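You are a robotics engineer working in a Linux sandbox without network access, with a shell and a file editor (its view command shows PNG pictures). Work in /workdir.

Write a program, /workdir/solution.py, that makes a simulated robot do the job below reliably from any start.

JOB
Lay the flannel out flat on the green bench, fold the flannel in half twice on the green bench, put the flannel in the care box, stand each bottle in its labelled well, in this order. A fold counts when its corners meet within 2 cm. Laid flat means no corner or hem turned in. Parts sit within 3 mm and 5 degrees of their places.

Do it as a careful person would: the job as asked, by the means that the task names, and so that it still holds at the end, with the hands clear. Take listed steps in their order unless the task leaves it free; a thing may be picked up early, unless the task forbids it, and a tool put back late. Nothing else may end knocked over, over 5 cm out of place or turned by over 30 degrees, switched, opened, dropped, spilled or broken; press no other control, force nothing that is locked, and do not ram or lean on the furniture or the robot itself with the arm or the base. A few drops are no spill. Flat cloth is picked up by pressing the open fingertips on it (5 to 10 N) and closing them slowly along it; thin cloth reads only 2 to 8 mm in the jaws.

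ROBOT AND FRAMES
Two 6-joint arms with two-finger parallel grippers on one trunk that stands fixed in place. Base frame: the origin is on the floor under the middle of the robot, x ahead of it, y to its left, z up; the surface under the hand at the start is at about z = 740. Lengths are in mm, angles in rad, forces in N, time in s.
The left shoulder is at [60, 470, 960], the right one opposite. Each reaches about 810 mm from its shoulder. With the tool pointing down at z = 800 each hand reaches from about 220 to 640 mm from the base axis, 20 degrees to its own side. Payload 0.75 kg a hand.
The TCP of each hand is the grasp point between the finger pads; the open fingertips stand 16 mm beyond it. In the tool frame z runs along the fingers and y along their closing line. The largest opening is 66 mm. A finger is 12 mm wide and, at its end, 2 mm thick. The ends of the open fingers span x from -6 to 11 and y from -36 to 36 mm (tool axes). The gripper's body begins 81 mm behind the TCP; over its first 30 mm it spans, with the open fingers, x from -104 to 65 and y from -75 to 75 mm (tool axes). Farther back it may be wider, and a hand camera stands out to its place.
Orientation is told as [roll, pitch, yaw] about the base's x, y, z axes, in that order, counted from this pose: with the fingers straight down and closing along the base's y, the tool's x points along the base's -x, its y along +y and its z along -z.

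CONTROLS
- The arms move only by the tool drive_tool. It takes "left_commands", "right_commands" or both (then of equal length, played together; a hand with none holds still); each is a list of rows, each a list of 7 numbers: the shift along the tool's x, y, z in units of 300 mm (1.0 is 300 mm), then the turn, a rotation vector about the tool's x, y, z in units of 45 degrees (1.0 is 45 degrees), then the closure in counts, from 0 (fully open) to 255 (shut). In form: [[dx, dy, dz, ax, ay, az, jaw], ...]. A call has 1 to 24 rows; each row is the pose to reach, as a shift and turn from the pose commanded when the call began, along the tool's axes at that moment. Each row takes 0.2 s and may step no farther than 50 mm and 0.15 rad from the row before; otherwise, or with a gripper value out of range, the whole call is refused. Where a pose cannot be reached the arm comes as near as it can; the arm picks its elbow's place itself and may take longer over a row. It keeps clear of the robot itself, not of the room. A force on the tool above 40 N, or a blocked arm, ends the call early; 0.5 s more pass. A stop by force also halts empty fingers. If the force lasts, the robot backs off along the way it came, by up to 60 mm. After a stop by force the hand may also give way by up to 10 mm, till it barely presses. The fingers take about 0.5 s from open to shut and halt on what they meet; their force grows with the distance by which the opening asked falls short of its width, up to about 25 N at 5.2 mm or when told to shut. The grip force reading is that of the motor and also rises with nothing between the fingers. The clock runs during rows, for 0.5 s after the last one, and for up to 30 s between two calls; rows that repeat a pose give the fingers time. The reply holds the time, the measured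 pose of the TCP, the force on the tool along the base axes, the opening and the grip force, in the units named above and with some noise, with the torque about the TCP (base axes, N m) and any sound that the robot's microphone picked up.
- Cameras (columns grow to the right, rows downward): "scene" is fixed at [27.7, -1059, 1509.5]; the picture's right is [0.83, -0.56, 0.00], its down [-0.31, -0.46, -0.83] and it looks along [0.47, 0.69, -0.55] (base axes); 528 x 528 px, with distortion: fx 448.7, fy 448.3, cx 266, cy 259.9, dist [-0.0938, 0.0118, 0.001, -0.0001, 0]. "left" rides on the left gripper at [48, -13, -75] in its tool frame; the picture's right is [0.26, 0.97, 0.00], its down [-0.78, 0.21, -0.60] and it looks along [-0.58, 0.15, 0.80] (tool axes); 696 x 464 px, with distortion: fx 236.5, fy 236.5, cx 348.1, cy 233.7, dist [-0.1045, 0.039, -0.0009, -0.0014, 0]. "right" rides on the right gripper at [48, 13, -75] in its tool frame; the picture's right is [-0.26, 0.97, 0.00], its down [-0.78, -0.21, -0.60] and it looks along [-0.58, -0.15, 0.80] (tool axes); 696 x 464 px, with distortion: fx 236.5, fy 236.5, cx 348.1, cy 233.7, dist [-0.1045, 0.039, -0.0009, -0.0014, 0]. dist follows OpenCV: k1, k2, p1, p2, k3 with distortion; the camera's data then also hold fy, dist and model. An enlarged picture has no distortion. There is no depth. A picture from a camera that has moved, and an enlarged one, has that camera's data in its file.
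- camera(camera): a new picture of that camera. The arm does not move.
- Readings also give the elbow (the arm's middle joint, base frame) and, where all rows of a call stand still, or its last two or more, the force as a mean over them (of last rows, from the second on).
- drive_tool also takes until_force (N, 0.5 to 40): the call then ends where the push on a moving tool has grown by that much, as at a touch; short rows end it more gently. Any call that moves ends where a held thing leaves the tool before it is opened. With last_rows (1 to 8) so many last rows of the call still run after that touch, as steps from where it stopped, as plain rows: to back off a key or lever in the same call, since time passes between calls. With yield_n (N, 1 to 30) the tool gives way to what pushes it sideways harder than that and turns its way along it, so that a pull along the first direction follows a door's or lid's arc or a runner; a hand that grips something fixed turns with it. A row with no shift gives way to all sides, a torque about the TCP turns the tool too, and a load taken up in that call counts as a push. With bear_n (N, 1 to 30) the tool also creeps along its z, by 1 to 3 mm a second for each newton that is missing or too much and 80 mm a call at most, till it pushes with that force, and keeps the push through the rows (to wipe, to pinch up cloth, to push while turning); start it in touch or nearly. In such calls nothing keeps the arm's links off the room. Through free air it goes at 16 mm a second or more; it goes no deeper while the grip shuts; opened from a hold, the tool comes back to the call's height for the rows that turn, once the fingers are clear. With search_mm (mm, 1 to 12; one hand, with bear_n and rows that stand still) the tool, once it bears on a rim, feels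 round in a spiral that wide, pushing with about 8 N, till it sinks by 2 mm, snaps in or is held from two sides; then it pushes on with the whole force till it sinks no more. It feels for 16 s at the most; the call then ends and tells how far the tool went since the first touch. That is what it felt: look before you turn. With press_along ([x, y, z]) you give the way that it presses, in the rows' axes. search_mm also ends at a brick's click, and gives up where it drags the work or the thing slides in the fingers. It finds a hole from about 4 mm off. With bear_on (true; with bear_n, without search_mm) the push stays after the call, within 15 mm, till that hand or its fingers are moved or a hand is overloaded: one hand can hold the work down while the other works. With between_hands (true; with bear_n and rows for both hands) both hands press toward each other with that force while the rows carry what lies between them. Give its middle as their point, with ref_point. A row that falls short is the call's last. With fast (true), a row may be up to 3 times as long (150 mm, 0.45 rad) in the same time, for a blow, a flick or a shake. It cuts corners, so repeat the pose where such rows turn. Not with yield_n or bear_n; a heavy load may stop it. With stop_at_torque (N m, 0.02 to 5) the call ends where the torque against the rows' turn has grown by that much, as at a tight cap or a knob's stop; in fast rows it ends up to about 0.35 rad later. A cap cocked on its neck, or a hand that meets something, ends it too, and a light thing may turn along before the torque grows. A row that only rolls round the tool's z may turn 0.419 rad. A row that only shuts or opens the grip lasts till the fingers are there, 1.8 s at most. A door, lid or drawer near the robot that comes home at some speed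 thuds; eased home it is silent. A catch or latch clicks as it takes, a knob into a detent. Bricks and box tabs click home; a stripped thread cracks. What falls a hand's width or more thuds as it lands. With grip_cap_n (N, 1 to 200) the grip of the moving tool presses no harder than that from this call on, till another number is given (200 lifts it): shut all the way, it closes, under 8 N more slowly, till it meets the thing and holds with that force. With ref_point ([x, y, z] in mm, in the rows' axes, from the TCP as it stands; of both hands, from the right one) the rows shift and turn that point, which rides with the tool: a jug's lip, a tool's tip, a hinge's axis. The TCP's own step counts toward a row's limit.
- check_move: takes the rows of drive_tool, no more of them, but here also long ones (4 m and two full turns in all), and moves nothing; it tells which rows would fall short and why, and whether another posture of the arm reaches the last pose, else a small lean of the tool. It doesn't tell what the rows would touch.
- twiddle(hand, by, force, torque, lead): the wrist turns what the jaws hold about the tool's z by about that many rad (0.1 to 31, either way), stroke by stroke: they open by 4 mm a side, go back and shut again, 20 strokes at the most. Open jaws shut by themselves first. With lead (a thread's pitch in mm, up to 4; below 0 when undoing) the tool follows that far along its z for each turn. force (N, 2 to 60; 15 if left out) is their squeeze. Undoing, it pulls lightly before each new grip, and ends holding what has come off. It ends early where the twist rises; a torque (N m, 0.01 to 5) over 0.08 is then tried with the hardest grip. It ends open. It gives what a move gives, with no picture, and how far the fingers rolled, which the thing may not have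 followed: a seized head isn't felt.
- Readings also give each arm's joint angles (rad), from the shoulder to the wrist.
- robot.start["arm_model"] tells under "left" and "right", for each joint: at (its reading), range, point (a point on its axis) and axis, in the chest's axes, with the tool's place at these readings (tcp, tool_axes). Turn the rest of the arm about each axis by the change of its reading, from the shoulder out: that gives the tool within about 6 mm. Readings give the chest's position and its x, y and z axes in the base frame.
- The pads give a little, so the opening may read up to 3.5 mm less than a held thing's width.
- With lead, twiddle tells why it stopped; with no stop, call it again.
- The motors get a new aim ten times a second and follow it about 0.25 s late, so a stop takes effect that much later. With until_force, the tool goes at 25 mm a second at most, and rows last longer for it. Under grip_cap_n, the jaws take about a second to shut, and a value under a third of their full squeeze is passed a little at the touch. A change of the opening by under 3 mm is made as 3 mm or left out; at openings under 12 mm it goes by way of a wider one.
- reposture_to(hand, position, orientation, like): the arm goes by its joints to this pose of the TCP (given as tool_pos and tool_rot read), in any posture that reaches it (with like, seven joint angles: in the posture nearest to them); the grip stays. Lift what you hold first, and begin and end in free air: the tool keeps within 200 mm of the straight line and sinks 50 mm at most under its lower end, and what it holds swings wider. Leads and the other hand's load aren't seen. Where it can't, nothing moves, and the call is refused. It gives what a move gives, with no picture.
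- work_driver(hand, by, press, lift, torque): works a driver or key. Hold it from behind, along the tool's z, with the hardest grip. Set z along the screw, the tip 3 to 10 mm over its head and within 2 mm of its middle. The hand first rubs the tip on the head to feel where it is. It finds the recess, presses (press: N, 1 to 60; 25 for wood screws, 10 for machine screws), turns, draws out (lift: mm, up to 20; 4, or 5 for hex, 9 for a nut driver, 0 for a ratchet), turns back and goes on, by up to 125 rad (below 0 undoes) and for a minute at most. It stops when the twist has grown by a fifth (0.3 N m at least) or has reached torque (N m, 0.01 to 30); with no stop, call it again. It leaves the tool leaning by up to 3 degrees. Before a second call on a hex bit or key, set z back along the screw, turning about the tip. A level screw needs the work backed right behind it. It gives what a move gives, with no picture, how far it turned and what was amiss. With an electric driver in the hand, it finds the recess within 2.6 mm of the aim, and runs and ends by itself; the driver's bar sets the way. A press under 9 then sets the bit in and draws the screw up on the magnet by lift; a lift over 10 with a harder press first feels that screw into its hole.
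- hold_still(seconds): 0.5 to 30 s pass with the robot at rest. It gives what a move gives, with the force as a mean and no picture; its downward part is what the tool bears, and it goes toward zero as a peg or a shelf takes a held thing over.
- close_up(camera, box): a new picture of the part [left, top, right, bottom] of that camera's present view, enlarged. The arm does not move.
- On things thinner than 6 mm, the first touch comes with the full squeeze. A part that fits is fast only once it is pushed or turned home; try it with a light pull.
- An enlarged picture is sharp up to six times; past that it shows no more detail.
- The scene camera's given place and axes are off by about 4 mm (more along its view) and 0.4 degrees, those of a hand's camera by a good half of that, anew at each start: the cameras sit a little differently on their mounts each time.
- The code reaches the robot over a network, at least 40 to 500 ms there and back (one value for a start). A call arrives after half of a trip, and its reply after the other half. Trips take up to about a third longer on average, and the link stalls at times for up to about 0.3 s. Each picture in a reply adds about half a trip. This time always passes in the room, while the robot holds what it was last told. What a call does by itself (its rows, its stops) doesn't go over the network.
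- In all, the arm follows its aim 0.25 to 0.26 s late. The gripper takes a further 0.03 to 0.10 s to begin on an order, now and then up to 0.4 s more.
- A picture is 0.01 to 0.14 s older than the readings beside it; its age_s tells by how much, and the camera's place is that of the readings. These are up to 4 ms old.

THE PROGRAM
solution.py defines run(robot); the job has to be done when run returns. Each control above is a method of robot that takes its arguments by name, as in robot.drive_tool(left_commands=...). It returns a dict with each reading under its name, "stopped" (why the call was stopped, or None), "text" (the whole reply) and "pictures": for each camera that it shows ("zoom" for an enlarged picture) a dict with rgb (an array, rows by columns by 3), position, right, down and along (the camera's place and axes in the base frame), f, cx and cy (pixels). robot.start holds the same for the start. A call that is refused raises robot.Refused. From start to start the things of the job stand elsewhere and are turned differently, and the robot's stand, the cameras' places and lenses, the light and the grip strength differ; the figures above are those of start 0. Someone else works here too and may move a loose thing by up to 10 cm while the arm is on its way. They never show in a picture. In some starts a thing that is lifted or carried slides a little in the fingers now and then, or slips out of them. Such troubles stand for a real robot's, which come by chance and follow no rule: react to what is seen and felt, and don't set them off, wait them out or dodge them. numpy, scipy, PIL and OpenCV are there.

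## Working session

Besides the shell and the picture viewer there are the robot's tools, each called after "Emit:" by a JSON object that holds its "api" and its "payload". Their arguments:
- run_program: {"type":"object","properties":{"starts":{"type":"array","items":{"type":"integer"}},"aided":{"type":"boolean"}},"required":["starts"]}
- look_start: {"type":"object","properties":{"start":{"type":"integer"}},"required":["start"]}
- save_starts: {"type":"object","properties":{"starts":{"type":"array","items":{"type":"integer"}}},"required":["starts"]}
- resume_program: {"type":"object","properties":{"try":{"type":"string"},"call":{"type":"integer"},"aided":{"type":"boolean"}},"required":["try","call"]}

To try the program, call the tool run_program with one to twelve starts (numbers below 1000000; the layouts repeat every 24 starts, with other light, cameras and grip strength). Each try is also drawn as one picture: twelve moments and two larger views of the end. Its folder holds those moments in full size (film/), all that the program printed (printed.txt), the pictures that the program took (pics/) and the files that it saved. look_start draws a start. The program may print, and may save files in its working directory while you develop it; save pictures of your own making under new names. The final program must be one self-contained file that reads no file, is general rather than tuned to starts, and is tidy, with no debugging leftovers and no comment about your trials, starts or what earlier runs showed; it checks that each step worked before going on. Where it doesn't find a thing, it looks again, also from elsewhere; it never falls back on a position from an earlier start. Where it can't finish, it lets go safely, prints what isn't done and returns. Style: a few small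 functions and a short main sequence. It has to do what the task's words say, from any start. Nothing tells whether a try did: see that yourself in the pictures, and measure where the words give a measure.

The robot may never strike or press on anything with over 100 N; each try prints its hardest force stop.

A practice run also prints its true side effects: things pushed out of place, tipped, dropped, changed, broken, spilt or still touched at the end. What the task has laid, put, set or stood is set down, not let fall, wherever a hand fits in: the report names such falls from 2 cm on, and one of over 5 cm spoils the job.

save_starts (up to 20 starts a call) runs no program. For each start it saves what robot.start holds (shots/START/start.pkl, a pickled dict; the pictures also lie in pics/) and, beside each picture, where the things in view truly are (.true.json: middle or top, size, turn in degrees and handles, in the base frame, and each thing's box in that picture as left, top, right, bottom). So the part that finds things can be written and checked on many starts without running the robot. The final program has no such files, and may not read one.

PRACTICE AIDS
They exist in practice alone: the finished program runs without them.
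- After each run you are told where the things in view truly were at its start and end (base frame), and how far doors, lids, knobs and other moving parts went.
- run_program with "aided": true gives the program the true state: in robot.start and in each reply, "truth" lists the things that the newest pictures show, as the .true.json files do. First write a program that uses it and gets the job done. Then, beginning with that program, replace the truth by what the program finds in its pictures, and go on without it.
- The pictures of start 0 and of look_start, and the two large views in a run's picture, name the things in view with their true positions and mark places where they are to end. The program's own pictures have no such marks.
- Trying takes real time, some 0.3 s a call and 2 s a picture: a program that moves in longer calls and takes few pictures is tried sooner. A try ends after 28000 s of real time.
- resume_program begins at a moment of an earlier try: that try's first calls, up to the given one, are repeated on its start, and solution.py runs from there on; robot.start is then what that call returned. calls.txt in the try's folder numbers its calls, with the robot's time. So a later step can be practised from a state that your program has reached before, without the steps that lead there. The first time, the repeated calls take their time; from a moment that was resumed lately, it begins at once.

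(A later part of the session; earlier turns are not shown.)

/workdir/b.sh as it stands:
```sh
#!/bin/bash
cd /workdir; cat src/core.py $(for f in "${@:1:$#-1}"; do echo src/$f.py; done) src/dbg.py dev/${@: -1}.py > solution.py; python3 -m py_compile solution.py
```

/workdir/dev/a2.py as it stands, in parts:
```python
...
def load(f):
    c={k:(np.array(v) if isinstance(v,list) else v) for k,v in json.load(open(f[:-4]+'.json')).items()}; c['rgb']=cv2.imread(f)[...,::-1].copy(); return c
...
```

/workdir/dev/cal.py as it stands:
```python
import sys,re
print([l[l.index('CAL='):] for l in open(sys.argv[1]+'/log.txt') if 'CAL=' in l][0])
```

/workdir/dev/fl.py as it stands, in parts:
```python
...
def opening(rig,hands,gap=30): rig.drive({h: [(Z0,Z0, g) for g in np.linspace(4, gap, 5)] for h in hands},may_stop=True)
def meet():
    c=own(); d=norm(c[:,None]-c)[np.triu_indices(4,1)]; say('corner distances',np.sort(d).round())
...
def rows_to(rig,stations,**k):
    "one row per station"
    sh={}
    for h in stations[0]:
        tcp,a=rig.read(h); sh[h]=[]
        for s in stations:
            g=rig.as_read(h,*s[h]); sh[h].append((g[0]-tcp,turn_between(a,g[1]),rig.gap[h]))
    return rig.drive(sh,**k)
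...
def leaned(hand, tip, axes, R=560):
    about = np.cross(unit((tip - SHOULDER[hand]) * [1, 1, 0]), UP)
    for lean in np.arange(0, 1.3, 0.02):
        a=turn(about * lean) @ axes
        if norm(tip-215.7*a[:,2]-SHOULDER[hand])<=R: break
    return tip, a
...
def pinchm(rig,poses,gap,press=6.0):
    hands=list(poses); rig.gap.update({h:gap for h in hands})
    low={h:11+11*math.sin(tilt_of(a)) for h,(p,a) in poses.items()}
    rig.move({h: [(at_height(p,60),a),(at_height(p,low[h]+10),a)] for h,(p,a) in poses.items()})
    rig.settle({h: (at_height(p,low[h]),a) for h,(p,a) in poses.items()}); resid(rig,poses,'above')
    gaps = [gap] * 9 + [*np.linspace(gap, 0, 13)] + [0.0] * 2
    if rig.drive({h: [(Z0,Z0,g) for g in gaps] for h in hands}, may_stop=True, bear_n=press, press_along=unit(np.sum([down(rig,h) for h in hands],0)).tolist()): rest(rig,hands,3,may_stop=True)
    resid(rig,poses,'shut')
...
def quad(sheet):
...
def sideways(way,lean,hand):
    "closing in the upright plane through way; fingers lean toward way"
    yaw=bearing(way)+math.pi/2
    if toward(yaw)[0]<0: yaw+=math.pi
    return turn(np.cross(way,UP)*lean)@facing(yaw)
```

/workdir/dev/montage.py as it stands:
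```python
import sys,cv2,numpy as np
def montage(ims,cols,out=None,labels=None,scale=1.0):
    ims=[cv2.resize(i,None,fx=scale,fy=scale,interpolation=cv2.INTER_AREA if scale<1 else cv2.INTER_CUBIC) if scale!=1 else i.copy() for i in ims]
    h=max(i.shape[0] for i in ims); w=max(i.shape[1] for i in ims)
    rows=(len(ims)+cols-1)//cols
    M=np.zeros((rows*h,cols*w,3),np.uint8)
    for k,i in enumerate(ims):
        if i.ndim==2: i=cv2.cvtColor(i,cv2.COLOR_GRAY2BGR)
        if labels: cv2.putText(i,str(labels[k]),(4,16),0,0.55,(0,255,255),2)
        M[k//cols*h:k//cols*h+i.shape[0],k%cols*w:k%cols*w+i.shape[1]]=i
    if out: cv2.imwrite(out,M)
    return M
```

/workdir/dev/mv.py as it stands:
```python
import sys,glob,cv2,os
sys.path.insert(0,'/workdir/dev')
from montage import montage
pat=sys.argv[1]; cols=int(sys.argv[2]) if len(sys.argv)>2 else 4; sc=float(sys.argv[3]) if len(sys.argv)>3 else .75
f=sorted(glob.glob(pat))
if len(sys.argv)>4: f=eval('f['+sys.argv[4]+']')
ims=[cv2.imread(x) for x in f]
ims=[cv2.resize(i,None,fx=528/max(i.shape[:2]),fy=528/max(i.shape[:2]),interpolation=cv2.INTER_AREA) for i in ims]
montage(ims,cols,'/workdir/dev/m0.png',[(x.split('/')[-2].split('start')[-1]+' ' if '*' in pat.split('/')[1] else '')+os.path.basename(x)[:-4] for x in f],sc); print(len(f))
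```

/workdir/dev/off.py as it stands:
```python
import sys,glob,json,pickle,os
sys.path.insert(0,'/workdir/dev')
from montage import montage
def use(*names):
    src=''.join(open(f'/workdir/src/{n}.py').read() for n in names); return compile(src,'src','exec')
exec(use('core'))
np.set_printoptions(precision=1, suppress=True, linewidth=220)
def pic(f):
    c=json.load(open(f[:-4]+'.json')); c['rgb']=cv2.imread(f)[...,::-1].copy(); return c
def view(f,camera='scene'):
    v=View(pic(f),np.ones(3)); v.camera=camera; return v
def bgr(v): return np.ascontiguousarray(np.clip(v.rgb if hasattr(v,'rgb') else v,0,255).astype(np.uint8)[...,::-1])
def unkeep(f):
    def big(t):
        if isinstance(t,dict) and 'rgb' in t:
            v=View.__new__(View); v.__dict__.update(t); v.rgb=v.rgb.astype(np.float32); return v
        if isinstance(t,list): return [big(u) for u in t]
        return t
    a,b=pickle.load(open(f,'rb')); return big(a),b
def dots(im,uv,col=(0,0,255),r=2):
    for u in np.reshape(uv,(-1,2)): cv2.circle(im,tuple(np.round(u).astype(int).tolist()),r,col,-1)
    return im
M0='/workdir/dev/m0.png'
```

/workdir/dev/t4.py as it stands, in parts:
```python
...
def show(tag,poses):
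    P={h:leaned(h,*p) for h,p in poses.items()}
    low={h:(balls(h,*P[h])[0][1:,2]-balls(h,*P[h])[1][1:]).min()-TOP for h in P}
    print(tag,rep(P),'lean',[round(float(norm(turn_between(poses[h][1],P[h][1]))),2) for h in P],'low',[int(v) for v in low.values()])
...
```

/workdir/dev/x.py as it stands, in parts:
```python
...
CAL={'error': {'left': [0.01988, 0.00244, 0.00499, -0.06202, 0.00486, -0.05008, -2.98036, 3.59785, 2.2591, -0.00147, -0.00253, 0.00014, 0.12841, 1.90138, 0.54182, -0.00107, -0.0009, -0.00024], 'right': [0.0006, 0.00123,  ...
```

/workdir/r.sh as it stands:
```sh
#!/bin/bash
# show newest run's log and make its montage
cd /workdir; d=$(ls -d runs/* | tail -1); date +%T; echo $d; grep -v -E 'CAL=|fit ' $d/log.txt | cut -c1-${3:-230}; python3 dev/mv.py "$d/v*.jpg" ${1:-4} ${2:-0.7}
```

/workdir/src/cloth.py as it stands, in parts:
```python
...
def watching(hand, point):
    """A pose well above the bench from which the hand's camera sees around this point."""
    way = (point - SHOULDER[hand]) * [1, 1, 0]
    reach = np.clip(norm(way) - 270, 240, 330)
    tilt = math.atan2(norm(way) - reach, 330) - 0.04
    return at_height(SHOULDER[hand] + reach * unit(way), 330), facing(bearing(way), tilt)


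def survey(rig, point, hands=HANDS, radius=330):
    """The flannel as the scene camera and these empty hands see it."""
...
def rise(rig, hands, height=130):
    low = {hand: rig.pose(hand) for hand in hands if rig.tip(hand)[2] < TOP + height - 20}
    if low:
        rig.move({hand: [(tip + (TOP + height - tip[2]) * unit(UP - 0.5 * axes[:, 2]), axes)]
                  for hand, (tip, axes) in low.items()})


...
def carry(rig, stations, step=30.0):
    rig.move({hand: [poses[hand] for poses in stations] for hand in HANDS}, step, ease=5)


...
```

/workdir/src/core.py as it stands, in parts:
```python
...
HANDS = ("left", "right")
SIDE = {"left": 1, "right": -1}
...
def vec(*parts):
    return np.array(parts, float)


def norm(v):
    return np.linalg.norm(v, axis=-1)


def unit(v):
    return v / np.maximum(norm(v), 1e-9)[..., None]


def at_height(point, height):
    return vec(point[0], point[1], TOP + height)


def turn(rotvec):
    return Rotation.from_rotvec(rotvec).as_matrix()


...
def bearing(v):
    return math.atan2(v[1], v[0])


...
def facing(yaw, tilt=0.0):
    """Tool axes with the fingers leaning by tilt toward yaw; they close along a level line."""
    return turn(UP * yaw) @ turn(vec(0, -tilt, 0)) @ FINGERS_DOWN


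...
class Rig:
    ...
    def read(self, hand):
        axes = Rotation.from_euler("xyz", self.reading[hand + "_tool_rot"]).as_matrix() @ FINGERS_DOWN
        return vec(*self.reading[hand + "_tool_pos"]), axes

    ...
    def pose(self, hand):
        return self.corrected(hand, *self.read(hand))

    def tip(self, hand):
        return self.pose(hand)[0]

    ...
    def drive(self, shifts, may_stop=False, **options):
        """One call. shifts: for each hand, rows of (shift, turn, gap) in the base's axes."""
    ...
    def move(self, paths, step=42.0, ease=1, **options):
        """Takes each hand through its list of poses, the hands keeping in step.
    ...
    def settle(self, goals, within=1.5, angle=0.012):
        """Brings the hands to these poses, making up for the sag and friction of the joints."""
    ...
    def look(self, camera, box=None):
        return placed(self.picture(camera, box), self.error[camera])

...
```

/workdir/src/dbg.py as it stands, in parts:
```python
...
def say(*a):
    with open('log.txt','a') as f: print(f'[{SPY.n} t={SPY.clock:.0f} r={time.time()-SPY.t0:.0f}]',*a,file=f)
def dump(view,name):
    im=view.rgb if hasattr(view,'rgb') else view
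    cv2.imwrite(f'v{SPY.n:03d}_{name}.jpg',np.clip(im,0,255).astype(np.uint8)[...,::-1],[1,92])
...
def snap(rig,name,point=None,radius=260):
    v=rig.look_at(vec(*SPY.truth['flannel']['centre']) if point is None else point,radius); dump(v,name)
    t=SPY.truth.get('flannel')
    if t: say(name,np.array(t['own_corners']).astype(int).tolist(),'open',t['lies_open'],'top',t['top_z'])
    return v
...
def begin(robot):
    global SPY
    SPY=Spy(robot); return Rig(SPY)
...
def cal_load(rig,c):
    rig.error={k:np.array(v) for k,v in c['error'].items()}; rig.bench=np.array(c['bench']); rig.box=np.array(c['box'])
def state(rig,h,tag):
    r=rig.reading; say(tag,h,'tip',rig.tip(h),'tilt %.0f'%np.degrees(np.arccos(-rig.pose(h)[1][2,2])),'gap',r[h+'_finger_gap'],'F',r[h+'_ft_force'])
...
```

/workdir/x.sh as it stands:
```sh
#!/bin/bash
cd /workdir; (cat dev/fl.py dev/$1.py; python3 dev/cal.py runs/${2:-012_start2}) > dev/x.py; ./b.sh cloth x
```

View /workdir/dev/m0.png

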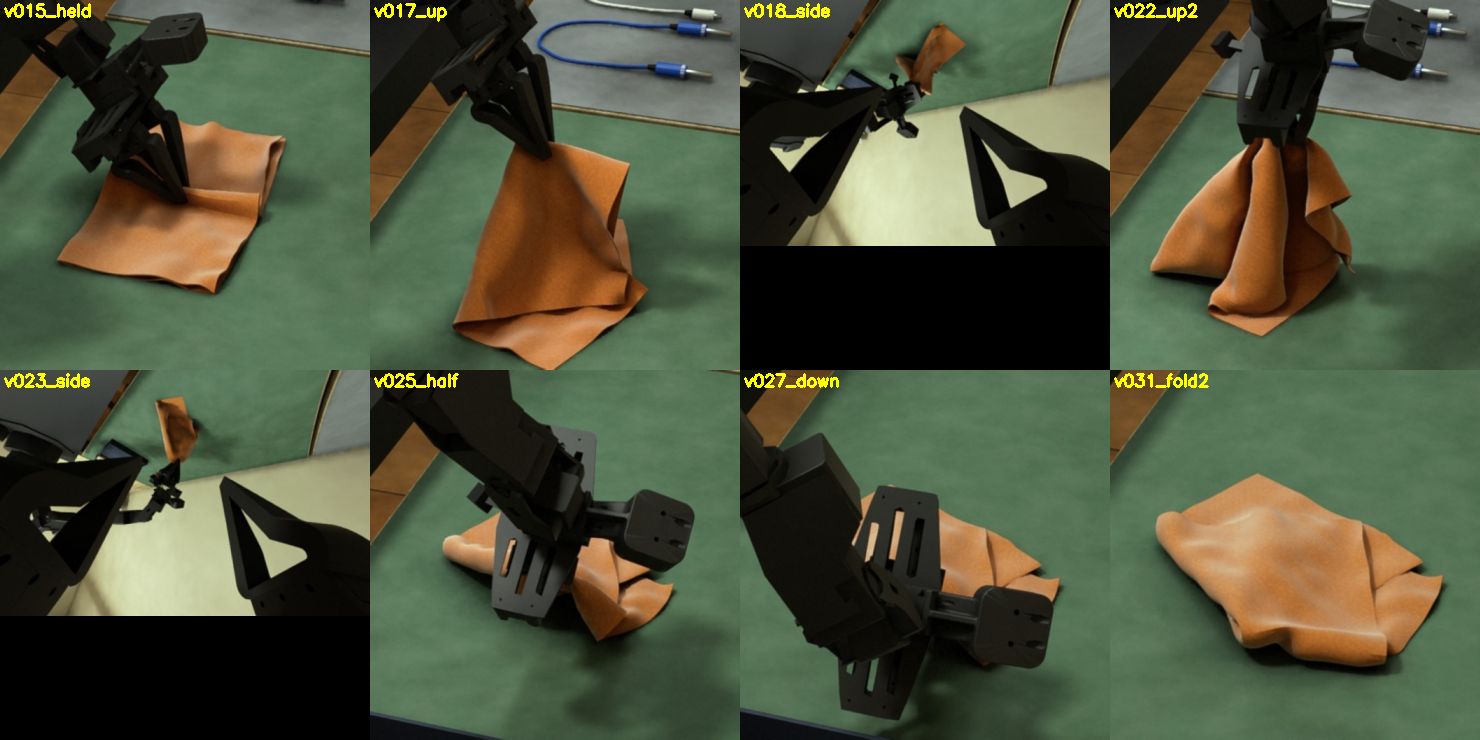

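```bash
cd /workdir; cat dev/e22.py; cat runs/031_start2/log.txt | cut -c1-250; python3 dev/mv.py "runs/031_start2/v*.jpg" 3 0.9; cat dev/t4.py; cat dev/kin.py | head -60
```

```text
def run(robot):
    rig=begin(robot); cal_load(rig,CAL)
    c=quad(survey(rig,vec(390,60,740))); lo,hi=(c[0]+c[1])/2,(c[2]+c[3])/2; way=unit(lo-hi); ahead=np.cross(UP,way); say('ends',lo,hi,c[3])
    p=c[3]+42*way+14*ahead; ax=fit_tilt('right',p,bearing(p-SHOULDER['right']))
    L=sideways(way,.95,'left')
    rig.move({'right':[(at_height(p,110),ax)],'left':[(at_height(hi-130*way,110),L)]})
    pinchm(rig,{'right':(p,ax)},44); snap(rig,'held',hi,130); t=rig.tip('right')
    rig.move({'left':[(at_height(hi-90*way,50),L)]})
    for z in (50,80,110):
        rig.move({'right':[leaned('right',at_height(t+ahead*z*.15,z),ax)]},15); snap(rig,f'up{z}',at_height(hi,30),130); dump(rig.look('left'),f'cam{z}')
[5 t=445 r=7] ends [378.5 -98.  740. ] [386.6 214.5 740. ] [312.5 212.1 740. ]
[8 t=452 r=12] above [('r', [-0.6, 0.9, 18.3], 0.4, [1.0, 2.2, 4.0], 44.1)]
[9 t=458 r=30] shut [('r', [6.7, 3.1, 9.3], 1.9, [-2.4, -8.9, 9.5], 2.1)]
[10 t=458 r=32] held [[446, 223, 741], [442, 218, 748], [445, -89, 742], [445, -87, 741]] open 0.47 top 772.0
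[13 t=462 r=41] up50 [[440, 225, 741], [436, 218, 749], [445, -89, 742], [446, -87, 741]] open 0.47 top 777.0
[16 t=464 r=50] up80 [[435, 236, 741], [416, 230, 745], [436, -81, 742], [437, -79, 741]] open 0.42 top 835.0
[19 t=467 r=57] up110 [[393, 247, 741], [381, 240, 757], [431, -63, 742], [431, -62, 741]] open 0.38 top 863.0
7
import io,contextlib
with contextlib.redirect_stdout(io.StringIO()): exec(open('/workdir/dev/t3.py').read().split("if __name__")[0])
def leaned(hand, tip, axes, R=560):
    about = np.cross(unit((tip - SHOULDER[hand]) * [1, 1, 0]), UP)
    for lean in np.arange(0, 1.3, 0.02):
        a=turn(about * lean) @ axes
        if norm(tip-215.7*a[:,2]-SHOULDER[hand])<=R: break
    return tip, a
def show(tag,poses):
    P={h:leaned(h,*p) for h,p in poses.items()}
    low={h:(balls(h,*P[h])[0][1:,2]-balls(h,*P[h])[1][1:]).min()-TOP for h in P}
    print(tag,rep(P),'lean',[round(float(norm(turn_between(poses[h][1],P[h][1]))),2) for h in P],'low',[int(v) for v in low.values()])
if __name__=='__main__':
  for tn,tf in ((.7,0),(.6,0),(.5,0)):
    for y in (55,70): show(f'pinch {tn} {y}',pair(vec(388,y,0),0,0,0,tn,tf,62))
  for ys in ((190,-25),(150,-65)):
    for f,z in ((0,175),(.7,95),(1,15)): 
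        y=ys[0]+f*(ys[1]-ys[0]); show(f'-y {y:.0f} {z}',pair(vec(388,y,0),z,0,0,.6,0,62))
  for ys in ((-80,135),(-40,175)):
    for f,z in ((0,175),(.7,95),(1,15)): 
        y=ys[0]+f*(ys[1]-ys[0]); show(f'+y {y:.0f} {z}',pair(vec(388,y,0),z,0,0,.6,0,62))
  for rot in (0,30,60,90):
    t=rot/90
    R=turn(UP*math.radians(rot)); mid=vec(388,60,0)*(1-t)+vec(540,10,0)*t
    show(f'rot {rot}',{'left':(at_height(mid+R@vec(62,0,0),190),R@facing(0,-.35*t)),'right':(at_height(mid-R@vec(62,0,0),190),R@facing(0,.65-.3*t))})
  for x,z in ((460,150),(380,95),(320,15)):
    R=turn(UP*math.pi/2); mid=vec(x,10,0); L=turn(vec(0,-.3,0))
    show(f'x {x}',{'left':(at_height(mid+R@vec(62,0,0),z),L@R@facing(0,-.35)),'right':(at_height(mid-R@vec(62,0,0),z),L@R@facing(0,.35))})
from lib import *
def fk(model,q,chest=V(0,0,960)):
    p=np.array(model['tcp'],float); R=np.array(model['tool_axes']).T
    for i in range(6,-1,-1):
        if i==2: continue
        a=unit(model['axis'][i]); o=np.array(model['point'][i]); M=rv(a*(q[i]-model['at'][i]))
        p=o+M@(p-o); R=M@R
    return p+chest,R
def joints(model,q,chest=V(0,0,960)):
    "axes and points at q"
    A=[];O=[]; M=np.eye(3); t=np.zeros(3)
    for i in range(7):
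        if i==2: continue
        a=unit(model['axis'][i]); o=np.array(model['point'][i])
        A.append(M@a); O.append(M@o+t+chest)
        N=rv(a*(q[i]-model['at'][i])); t=t+M@(o-N@o); M=M@N
    return np.array(A),np.array(O)
```

View /workdir/dev/m0.png

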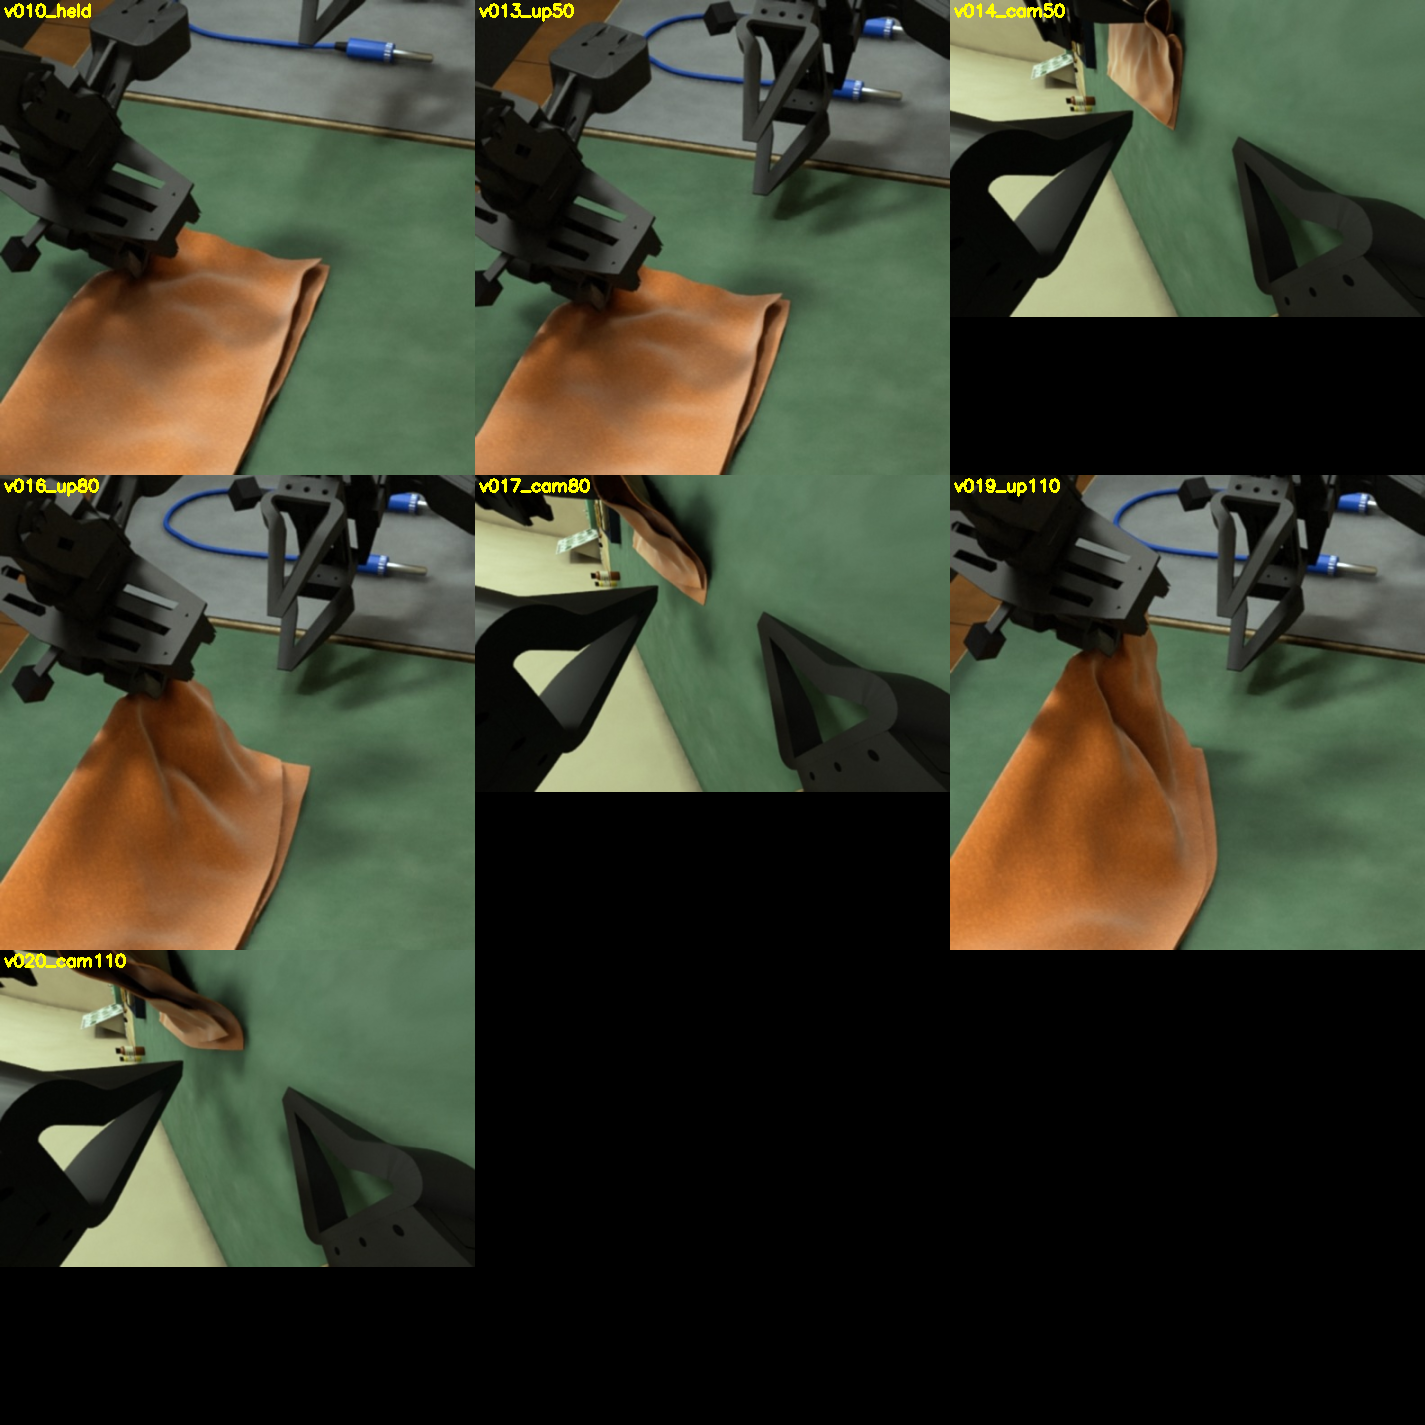

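```bash
cd /workdir; cat >> dev/fl.py <<'EOF'
def fold1k(rig,c,y0,gap=44,inset=14,taut=3,tilt=.5):
    "fold 1, keeping hold"
    mids={'left':(c[2]+c[3])/2,'right':(c[0]+c[1])/2}
    across=unit((mids['left']-mids['right'])*[1,1,0])
    places={h:mids[h]-SIDE[h]*across*inset for h in HANDS}
    axes={h:facing(bearing(-SIDE[h]*across),tilt) for h in HANDS}
    rig.move({h:[(at_height(places[h],130)+SIDE[h]*50*Y,axes[h])] for h in HANDS})
    pinchm(rig,{h:(places[h],axes[h]) for h in HANDS},gap); snap(rig,'held1',None,200)
    half=(norm(places['left']-places['right'])+taut)/2; mid=(rig.tip('left')+rig.tip('right'))/2
    def at(x,z,lean=0,y=y0,way=Y): return {h:leaned(h,at_height(vec(x,y,0)+SIDE[h]*half*way,z),turn(-Y*lean)@facing(bearing(-SIDE[h]*way),tilt)) for h in HANDS}
    L=159-gap/2; lean=.3
    carry(rig,[at(mid[0],40,0,mid[1],across),at(mid[0],L+50,0,mid[1],across),at(540,L+45,lean)],22); rig.settle(at(540,L+20,lean),2,.1); snap(rig,'hang1',vec(540,y0,820),200)
    rows_to(rig,[at(470,L+6,lean),at(385,L-45,lean),at(370,L-60,lean),at(370,L-60,lean)],fast=True)
    carry(rig,[at(325,22,0)],18)
def gaps(rig): return [rig.reading[h+'_finger_gap'] for h in HANDS]
EOF
cat > dev/e25.py <<'EOF'
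def run(robot):
    rig=begin(robot); cal_load(rig,CAL)
    c=quad(survey(rig,vec(500,60,740))); say(c[:,:2].tolist())
    fold1k(rig,c,40); snap(rig,'fold1',None,200); meet()
    opening(rig,['right'],36); rise(rig,['right'],90); snap(rig,'one',None,200); meet()
    t=rig.tip('left'); say('left tip',t)
    l=(at_height(t+vec(8,-4,0),55),facing(-math.pi/2,.7)); rig.move({'left':[l]},12); rig.settle({'left':l}); snap(rig,'raised',at_height(t,30),130); meet()
    r=(at_height(t+vec(6,-70,0),40),facing(math.pi/2,.7)); rig.gap['right']=50
    rig.move({'right':[(r[0]+vec(0,-50,65),r[1])]}); dump(rig.look('right'),'cam')
    rig.move({'right':[r]},15); rig.settle({'right':r}); dump(rig.look('right'),'cam'); snap(rig,'astride',at_height(t,30),130)
    rig.drive({'right':[(Z0,Z0,g) for g in np.linspace(50,0,8)]+[(Z0,Z0,0)]*2},may_stop=True); say(gaps(rig)); dump(rig.look('right'),'cam'); snap(rig,'taken',at_height(t,30),130); meet()
    opening(rig,['left'],36); rig.move({'left':[(l[0]+vec(0,60,50),l[1])]},20)
    L=sideways(-Y,.95,'left'); rig.gap['left']=50
    rig.move({'left':[(at_height(t+vec(50,90,0),70),L)]}); snap(rig,'ready',at_height(t,30),130); dump(rig.look('left'),'lcam'); meet()
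    rig.move({'right':[(r[0]+vec(0,0,35),turn(-Y*.4)@r[1])]},12); snap(rig,'up',at_height(t,30),130); dump(rig.look('left'),'lcam'); meet()
EOF
./x.sh e25
```

```text
(no output)
```

Emit:
{"api": "resume_program", "payload": {"try": "012_start2", "call": 223, "aided": true}}

```text
start 2: the program ran to its end; ended at 434 s after 50 calls; force stops 0; side effects: ck flannel is still touched; picture: runs/034_start2/film.png
truly, at the start (base frame, mm): flannel middle [394.0, 102.0, 763.0], its own corners [[455.0, 103.0, 741.0], [478.0, 40.0, 763.0], [357.0, 38.0, 741.0], [364.0, 232.0, 741.0]], 24% lying open; green bench top [498.0, -130.0, 740.0], turned -90.0 degrees; care box top [368.0, -394.0, 744.0], turned -90.0 degrees; polish bottle middle [616.0, -368.0, 791.0], turned 53.0 degrees; oil bottle middle [696.0, -484.0, 785.0], turned -8.0 degrees; care box middle [368.0, -420.0, 756.0], turned -90.0 degrees
truly, at the end (base frame, mm): flannel middle [371.0, 57.0, 759.0], its own corners [[400.0, 219.0, 741.0], [398.0, 212.0, 759.0], [442.0, -91.0, 742.0], [442.0, -90.0, 741.0]], 41% lying open; green bench top [498.0, -130.0, 740.0], turned -90.0 degrees; care box top [368.0, -394.0, 744.0], turned -90.0 degrees; polish bottle middle [616.0, -368.0, 791.0], turned 53.0 degrees; oil bottle middle [696.0, -484.0, 785.0], turned -8.0 degrees; blue plug middle [416.0, 540.0, 747.0], turned -90.0 degrees; blue lead middle [299.0, 600.0, 743.0]; blue plug middle [416.0, 660.0, 747.0], turned -90.0 degrees
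```

```bash
cd /workdir; ./r.sh 4 0.75
```

```text
13:33:46
runs/034_start2
[5 t=368 r=5] [[318.8459167480469, -137.552734375], [614.429931640625, -138.3903045654297], [614.4300537109375, 163.91455078125], [325.5716857910156, 178.62680053710938]]
[12 t=379 r=12] above [('l', [-1.4, -0.0, 15.8], 0.3, [-2.0, 1.0, 1.5], 44.1), ('r', [-0.8, 0.0, 13.6], 0.3, [7.3, 5.5, -3.9], 44.1)]
[13 t=386 r=24] STOP stopped in row 21 (left hand): the held thing left the tool; the commanded pose is now the measured one
[14 t=387 r=28] shut [('l', [0.2, -1.7, 6.4], 0.2, [3.8, -1.5, -0.4], 2.1), ('r', [3.9, 5.5, 8.5], 1.8, [-0.2, 0.6, -0.4], 2.1)]
[15 t=387 r=29] held1 [[346, 178, 741], [598, 168, 760], [602, -145, 741], [345, -135, 742]] open 0.89 top 760.0
[20 t=396 r=48] hang1 [[542, 200, 758], [577, 191, 770], [571, -117, 763], [544, -113, 757]] open 0.13 top 905.0
[23 t=401 r=60] fold1 [[452, 200, 741], [445, 193, 760], [455, -118, 742], [454, -116, 741]] open 0.47 top 781.0
[23 t=401 r=60] corner distances [  2.  21. 310. 312. 316. 318.]
[26 t=405 r=69] one [[452, 200, 741], [445, 193, 760], [454, -117, 742], [454, -116, 741]] open 0.49 top 775.0
[26 t=405 r=69] corner distances [  1.  21. 310. 311. 316. 317.]
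[26 t=405 r=69] left tip [324.3 184.5 765. ]
[29 t=408 r=77] raised [[448, 203, 741], [443, 196, 759], [450, -114, 742], [449, -113, 741]] open 0.46 top 808.0
[29 t=408 r=77] corner distances [  2.  20. 310. 311. 316. 317.]
[39 t=418 r=100] astride [[447, 204, 741], [441, 198, 759], [449, -112, 742], [449, -111, 741]] open 0.46 top 809.0
[40 t=422 r=107] [2.1, 2.1]
[42 t=422 r=111] taken [[437, 208, 741], [432, 201, 760], [449, -108, 742], [448, -107, 741]] open 0.44 top 809.0
[42 t=422 r=111] corner distances [  2.  21. 309. 310. 315. 316.]
[46 t=431 r=131] ready [[438, 209, 741], [433, 202, 760], [448, -106, 742], [447, -105, 741]] open 0.44 top 806.0
[47 t=431 r=134] corner distances [  1.  21. 308. 309. 314. 315.]
[49 t=433 r=140] up [[400, 219, 741], [398, 212, 759], [442, -91, 742], [442, -90, 741]] open 0.41 top 832.0
[50 t=433 r=143] corner distances [  1.  19. 306. 307. 312. 313.]
14
```

View /workdir/dev/m0.png

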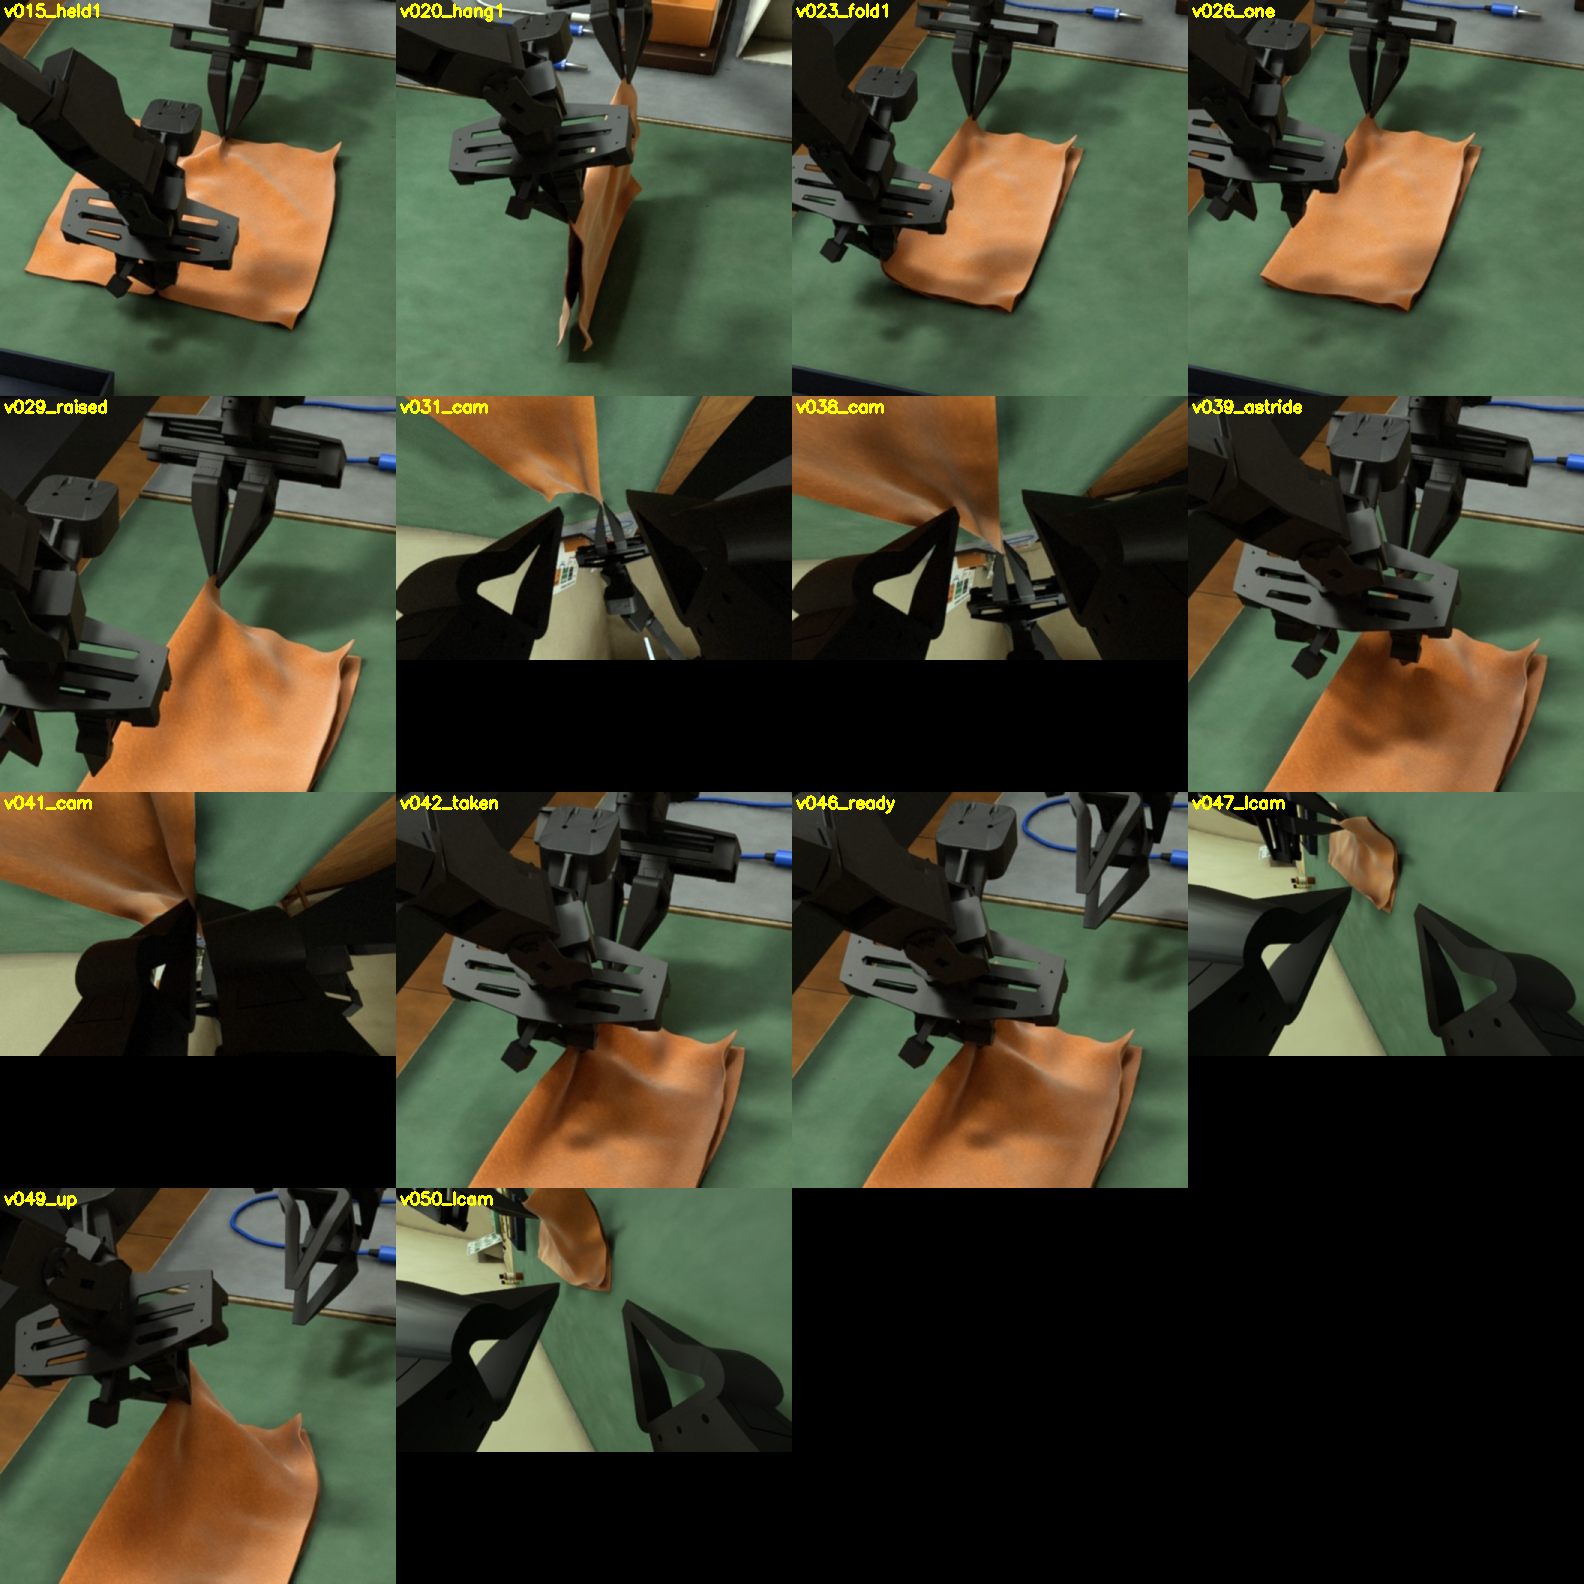

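```bash
cd /workdir/dev; cat t3.py; python3 - <<'EOF'
import pickle
s=pickle.load(open('/workdir/shots/0/start.pkl','rb'))
for h in ('left','right'): print(h,s['arm_model'][h]['range'])
EOF
cat > t5.py <<'EOF'
import io,contextlib
with contextlib.redirect_stdout(io.StringIO()): exec(open('/workdir/dev/t4.py').read().split("if __name__=='__main__'")[0])
X=vec(1,0,0);Y=vec(0,1,0)
def ax(s,lean,b,yaw=math.pi): return turn(Y*s)@turn(X*lean)@turn(-Y*b)@facing(yaw)
R=(at_height(vec(330,114,0),105),facing(math.pi/2,.7))
for yaw in (math.pi,0):
  print('yaw',yaw)
  show('hold',{'left':(at_height(vec(332,180,0),55),facing(-math.pi/2,.7)),'right':R})
  for tag,p,z,s,l in (('grip',(345,183),45,1.2,-1.57),('half',(370,185),45,.6,-1.2),('flat',(385,190),40,0,-.9),('drag',(385,350),35,0,-.9),('up',(385,300),100,0,-.5),('top',(385,220),140,0,0),('dn',(385,140),100,0,.3),('end',(385,80),22,0,.45)):
    show(tag,{'left':(at_height(p,z),ax(s,l,.4,yaw)),'right':R})
EOF
python3 t5.py
```

```text
exec(open('/workdir/dev/off.py').read()); exec(use('cloth'))
def wrist_angles(hand, tip, axes):
    lines = joint_lines(hand, tip - TIP * axes[:, 2], axes)[0]
    across, forearm = lines[1], lines[3]
    return Rotation.from_matrix(np.array([np.cross(across, forearm), across, forearm]) @ axes).as_euler("ZYZ")
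for s in (0,1,5):
    st=pickle.load(open(f'shots/{s}/start.pkl','rb'))
    for h in HANDS:
        axes = Rotation.from_euler("xyz", st[h + "_tool_rot"]).as_matrix() @ FINGERS_DOWN
        print(np.round(st[h+'_joint angles'][4:],2).tolist() if h+'_joint angles' in st else [k for k in st], np.round(wrist_angles(h,vec(*st[h+'_tool_pos'])+TIP*axes[:,2],axes),2).tolist())
def rep(poses):
    o=[]
    for h,(p,a) in poses.items():
        q=np.degrees(wrist_angles(h,p,a)); D=norm(p-216*a[:,2]-SHOULDER[h]); o.append(f'{h[0]} D{D:4.0f} q {q[0]:4.0f} {q[1]:4.0f} {q[2]:4.0f}')
    return '  '.join(o)+f'  room {room_between(*[balls(h,*poses[h]) for h in HANDS]):.0f}'
def pair(mid,z,rot,lean,tn,tf,half=60):
    R=turn(UP*rot)@turn(vec(lean,0,0))
    return {'left':(at_height(mid+R@vec(half,0,0),z),R@facing(0,tf)),'right':(at_height(mid-R@vec(half,0,0),z),R@facing(0,tn))}
if __name__=='__main__':
  for tn,tf in ((.75,0),(.6,0),(.5,0),(.5,-.1),(.6,.1)):
    print(tn,tf,rep(pair(vec(388,65,0),0,0,0,tn,tf)))
  for name,rot,a,b in (('-x',90,(540,-20),(330,-20)),('-x',90,(540,20),(330,20)),('+x',90,(290,-20),(500,-20)),('45',45,(500,-60),(350,90)),('45b',45,(340,110),(480,-40)),('60',60,(320,80),(490,-20))):
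    for z,p in ((175,a),(95,(vec(*a)*.3+vec(*b)*.7)),(15,b)): print(name,z,p,rep(pair(vec(*p,0),z,math.radians(rot),0,.62,0)))
left [[-3.05433, 3.05433], [-1.81514, 1.22173], [0.0, 0.0], [0.03491, 3.10669], [-3.05433, 3.05433], [-1.8326, 2.19911], [-3.05433, 3.05433]]
right [[-3.05433, 3.05433], [-1.81514, 1.22173], [0.0, 0.0], [0.03491, 3.10669], [-3.05433, 3.05433], [-1.8326, 2.19911], [-3.05433, 3.05433]]Traceback (most recent call last):
  File "/workdir/dev/t5.py", line 2, in <module>
    with contextlib.redirect_stdout(io.StringIO()): exec(open('/workdir/dev/t4.py').read().split("if __name__=='__main__'")[0])
                                                    ~~~~^^^^^^^^^^^^^^^^^^^^^^^^^^^^^^^^^^^^^^^^^^^^^^^^^^^^^^^^^^^^^^^^^^^^^^^
  File "<string>", line 2, in <module>
  File "<string>", line 7, in <module>
FileNotFoundError: [Errno 2] No such file or directory: 'shots/0/start.pkl'
```

```bash
cd /workdir; python3 dev/t5.py
```

```text
yaw 3.141592653589793
hold l D 311 q  -79   35  130  r D 523 q   36   35  -56  room 13 lean [0.0, 0.0] low [64, 114]
grip l D 286 q -115   65 -164  r D 523 q   36   35  -56  room 81 lean [0.0, 0.0] low [18, 114]
half l D 306 q -108   54 -136  r D 523 q   36   35  -56  room 85 lean [0.0, 0.0] low [31, 114]
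flat l D 277 q -138   44  -84  r D 523 q   36   35  -56  room 85 lean [0.0, 0.0] low [35, 114]
drag l D 251 q -104   52  -84  r D 523 q   36   35  -56  room 236 lean [0.0, 0.0] low [30, 114]
up l D 258 q  -77   18 -132  r D 523 q   36   35  -56  room 132 lean [0.0, 0.0] low [112, 114]
top l D 367 q   25   42  117  r D 523 q   36   35  -56  room -10 lean [0.0, 0.0] low [159, 114]
dn l D 463 q   32   64  109  r D 523 q   36   35  -56  room -54 lean [0.0, 0.0] low [117, 114]
end l D 534 q   33   75  109  r D 523 q   36   35  -56  room -61 lean [0.0, 0.0] low [35, 114]
yaw 0
hold l D 311 q  -79   35  130  r D 523 q   36   35  -56  room 13 lean [0.0, 0.0] low [64, 114]
grip l D 286 q -115   65   16  r D 523 q   36   35  -56  room 81 lean [0.0, 0.0] low [-33, 114]
half l D 306 q -108   54   44  r D 523 q   36   35  -56  room 85 lean [0.0, 0.0] low [28, 114]
flat l D 277 q -138   44   96  r D 523 q   36   35  -56  room 85 lean [0.0, 0.0] low [35, 114]
drag l D 251 q -104   52   96  r D 523 q   36   35  -56  room 236 lean [0.0, 0.0] low [30, 114]
up l D 258 q  -77   18   48  r D 523 q   36   35  -56  room 132 lean [0.0, 0.0] low [112, 114]
top l D 367 q   25   42  -63  r D 523 q   36   35  -56  room -10 lean [0.0, 0.0] low [159, 114]
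dn l D 463 q   32   64  -71  r D 523 q   36   35  -56  room -54 lean [0.0, 0.0] low [117, 114]
end l D 534 q   33   75  -71  r D 523 q   36   35  -56  room -61 lean [0.0, 0.0] low [35, 114]
```

```bash
cd /workdir; cat >> dev/t5.py <<'EOF'
print()
for b in (.2,.4):
  for s in (.5,.7,.9):
    for l in (-1.0,-1.2,-1.4): show(f'b{b} s{s} l{l}',{'left':(at_height((350,185),45),ax(s,l,b,0)),'right':R})
EOF
python3 dev/t5.py | tail -18
```

```text
b0.2 s0.5 l-1.0 l D 330 q  -88   54   35  r D 523 q   36   35  -56  room 80 lean [0.0, 0.0] low [39, 114]
b0.2 s0.5 l-1.2 l D 314 q -100   63   48  r D 523 q   36   35  -56  room 83 lean [0.0, 0.0] low [17, 114]
b0.2 s0.5 l-1.4 l D 306 q -110   74   57  r D 523 q   36   35  -56  room 85 lean [0.0, 0.0] low [-6, 114]
b0.2 s0.7 l-1.0 l D 353 q  -79   59   20  r D 523 q   36   35  -56  room 80 lean [0.0, 0.0] low [18, 114]
b0.2 s0.7 l-1.2 l D 331 q  -94   64   33  r D 523 q   36   35  -56  room 83 lean [0.0, 0.0] low [0, 114]
b0.2 s0.7 l-1.4 l D 314 q -106   73   43  r D 523 q   36   35  -56  room 85 lean [0.0, 0.0] low [-21, 114]
b0.2 s0.9 l-1.0 l D 375 q  -74   65    7  r D 523 q   36   35  -56  room 81 lean [0.0, 0.0] low [-2, 114]
b0.2 s0.9 l-1.2 l D 348 q  -88   67   19  r D 523 q   36   35  -56  room 84 lean [0.0, 0.0] low [-18, 114]
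b0.2 s0.9 l-1.4 l D 324 q -102   73   29  r D 523 q   36   35  -56  room 86 lean [0.0, 0.0] low [-35, 114]
b0.4 s0.5 l-1.0 l D 295 q -104   43   45  r D 523 q   36   35  -56  room 77 lean [0.0, 0.0] low [45, 114]
b0.4 s0.5 l-1.2 l D 279 q -118   55   57  r D 523 q   36   35  -56  room 80 lean [0.0, 0.0] low [27, 114]
b0.4 s0.5 l-1.4 l D 270 q -127   70   64  r D 523 q   36   35  -56  room 83 lean [0.0, 0.0] low [6, 114]
b0.4 s0.7 l-1.0 l D 320 q  -89   47   24  r D 523 q   36   35  -56  room 78 lean [0.0, 0.0] low [42, 114]
b0.4 s0.7 l-1.2 l D 297 q -106   54   38  r D 523 q   36   35  -56  room 80 lean [0.0, 0.0] low [21, 114]
b0.4 s0.7 l-1.4 l D 280 q -120   65   48  r D 523 q   36   35  -56  room 83 lean [0.0, 0.0] low [0, 114]
b0.4 s0.9 l-1.0 l D 345 q  -78   53    7  r D 523 q   36   35  -56  room 78 lean [0.0, 0.0] low [24, 114]
b0.4 s0.9 l-1.2 l D 317 q  -95   55   20  r D 523 q   36   35  -56  room 81 lean [0.0, 0.0] low [7, 114]
b0.4 s0.9 l-1.4 l D 292 q -112   62   32  r D 523 q   36   35  -56  room 82 lean [0.0, 0.0] low [-10, 114]
```

```bash
cd /workdir; sed -n '262,276p' runs/034_start2/calls.txt | cut -c1-120; cat >> dev/fl.py <<'EOF'
def hemax(s,lean,b=.4): return turn(Y*s)@turn(X*lean)@facing(0,b)
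def shut(rig,h,gap,n=8): rig.drive({h:[(Z0,Z0,g) for g in np.linspace(gap,0,n)]+[(Z0,Z0,0)]*2},may_stop=True)
EOF
cat > dev/e26.py <<'EOF'
def run(robot):
    rig=begin(robot); cal_load(rig,CAL); t=vec(324,184.5,765); rig.gap['right']=0; rig.gap['left']=56
    r,ra=rig.pose('right'); say('r',r)
    rig.move({'right':[(at_height(r+vec(5,-5,0),95),ra)]},12)
    g=(at_height(t+vec(28,0,0),42),hemax(.7,-1.1))
    rig.move({'left':[(g[0]+vec(0,70,20),g[1])]}); snap(rig,'up',at_height(t,30),130); dump(rig.look('left'),'lcam'); meet()
    rig.move({'left':[g]},15); rig.settle({'left':g}); dump(rig.look('left'),'lcam'); snap(rig,'astride',at_height(t,30),130)
    shut(rig,'left',56); say(gaps(rig)); dump(rig.look('left'),'lcam'); snap(rig,'taken',at_height(t,30),130); meet()
    rig.move({'right':[(at_height(r+vec(0,0,0),35),ra)],'left':[(at_height(t+vec(62,8,0),42),hemax(0,-.9))]},12); snap(rig,'flat',at_height(t,30),130); meet()
    opening(rig,['right'],36); rig.move({'right':[(at_height(r+vec(0,-40,0),100),ra),watching('right',vec(390,100,740))]}); snap(rig,'alone',None,200); meet()
    rig.move({'left':[(at_height(vec(388,350,0),32),hemax(0,-.9))]},20,ease=5); snap(rig,'dragged',None,200); dump(rig.look('left'),'lcam'); dump(rig.look('right'),'rcam'); meet(); state(rig,'left','held')
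EOF
./x.sh e26
```

```text
262 419.1 s close_up
263 422.4 s drive_tool
264 422.7 s camera
265 423.2 s close_up
266 425.2 s drive_tool
267 426.9 s drive_tool
268 430.6 s drive_tool
269 430.9 s close_up
270 431.4 s camera
271 433.2 s drive_tool
272 433.5 s close_up
273 434.0 s camera
```

Emit:
{"api": "resume_program", "payload": {"try": "034_start2", "call": 269, "aided": true}}

```text
start 2: the program ran to its end; ended at 460 s after 22 calls; force stops 0; side effects: ck flannel is still touched; picture: runs/035_start2/film.png
truly, at the start (base frame, mm): flannel middle [394.0, 102.0, 763.0], its own corners [[455.0, 103.0, 741.0], [478.0, 40.0, 763.0], [357.0, 38.0, 741.0], [364.0, 232.0, 741.0]], 24% lying open; green bench top [498.0, -130.0, 740.0], turned -90.0 degrees; care box top [368.0, -394.0, 744.0], turned -90.0 degrees; polish bottle middle [616.0, -368.0, 791.0], turned 53.0 degrees; oil bottle middle [696.0, -484.0, 785.0], turned -8.0 degrees; care box middle [368.0, -420.0, 756.0], turned -90.0 degrees
truly, at the end (base frame, mm): flannel middle [383.0, 188.0, 750.0], its own corners [[388.0, 339.0, 741.0], [447.0, 350.0, 767.0], [457.0, 39.0, 742.0], [457.0, 39.0, 741.0]], 47% lying open; green bench top [498.0, -130.0, 740.0], turned -90.0 degrees; care box top [368.0, -394.0, 744.0], turned -90.0 degrees; polish bottle middle [616.0, -368.0, 791.0], turned 53.0 degrees; oil bottle middle [696.0, -484.0, 785.0], turned -8.0 degrees; blue plug middle [416.0, 540.0, 747.0], turned -90.0 degrees; blue lead middle [299.0, 600.0, 743.0]; blue plug middle [416.0, 660.0, 747.0], turned -90.0 degrees; white plug middle [410.0, 709.0, 746.0], turned -90.0 degrees; care box middle [368.0, -420.0, 756.0], turned -90.0 degrees
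```

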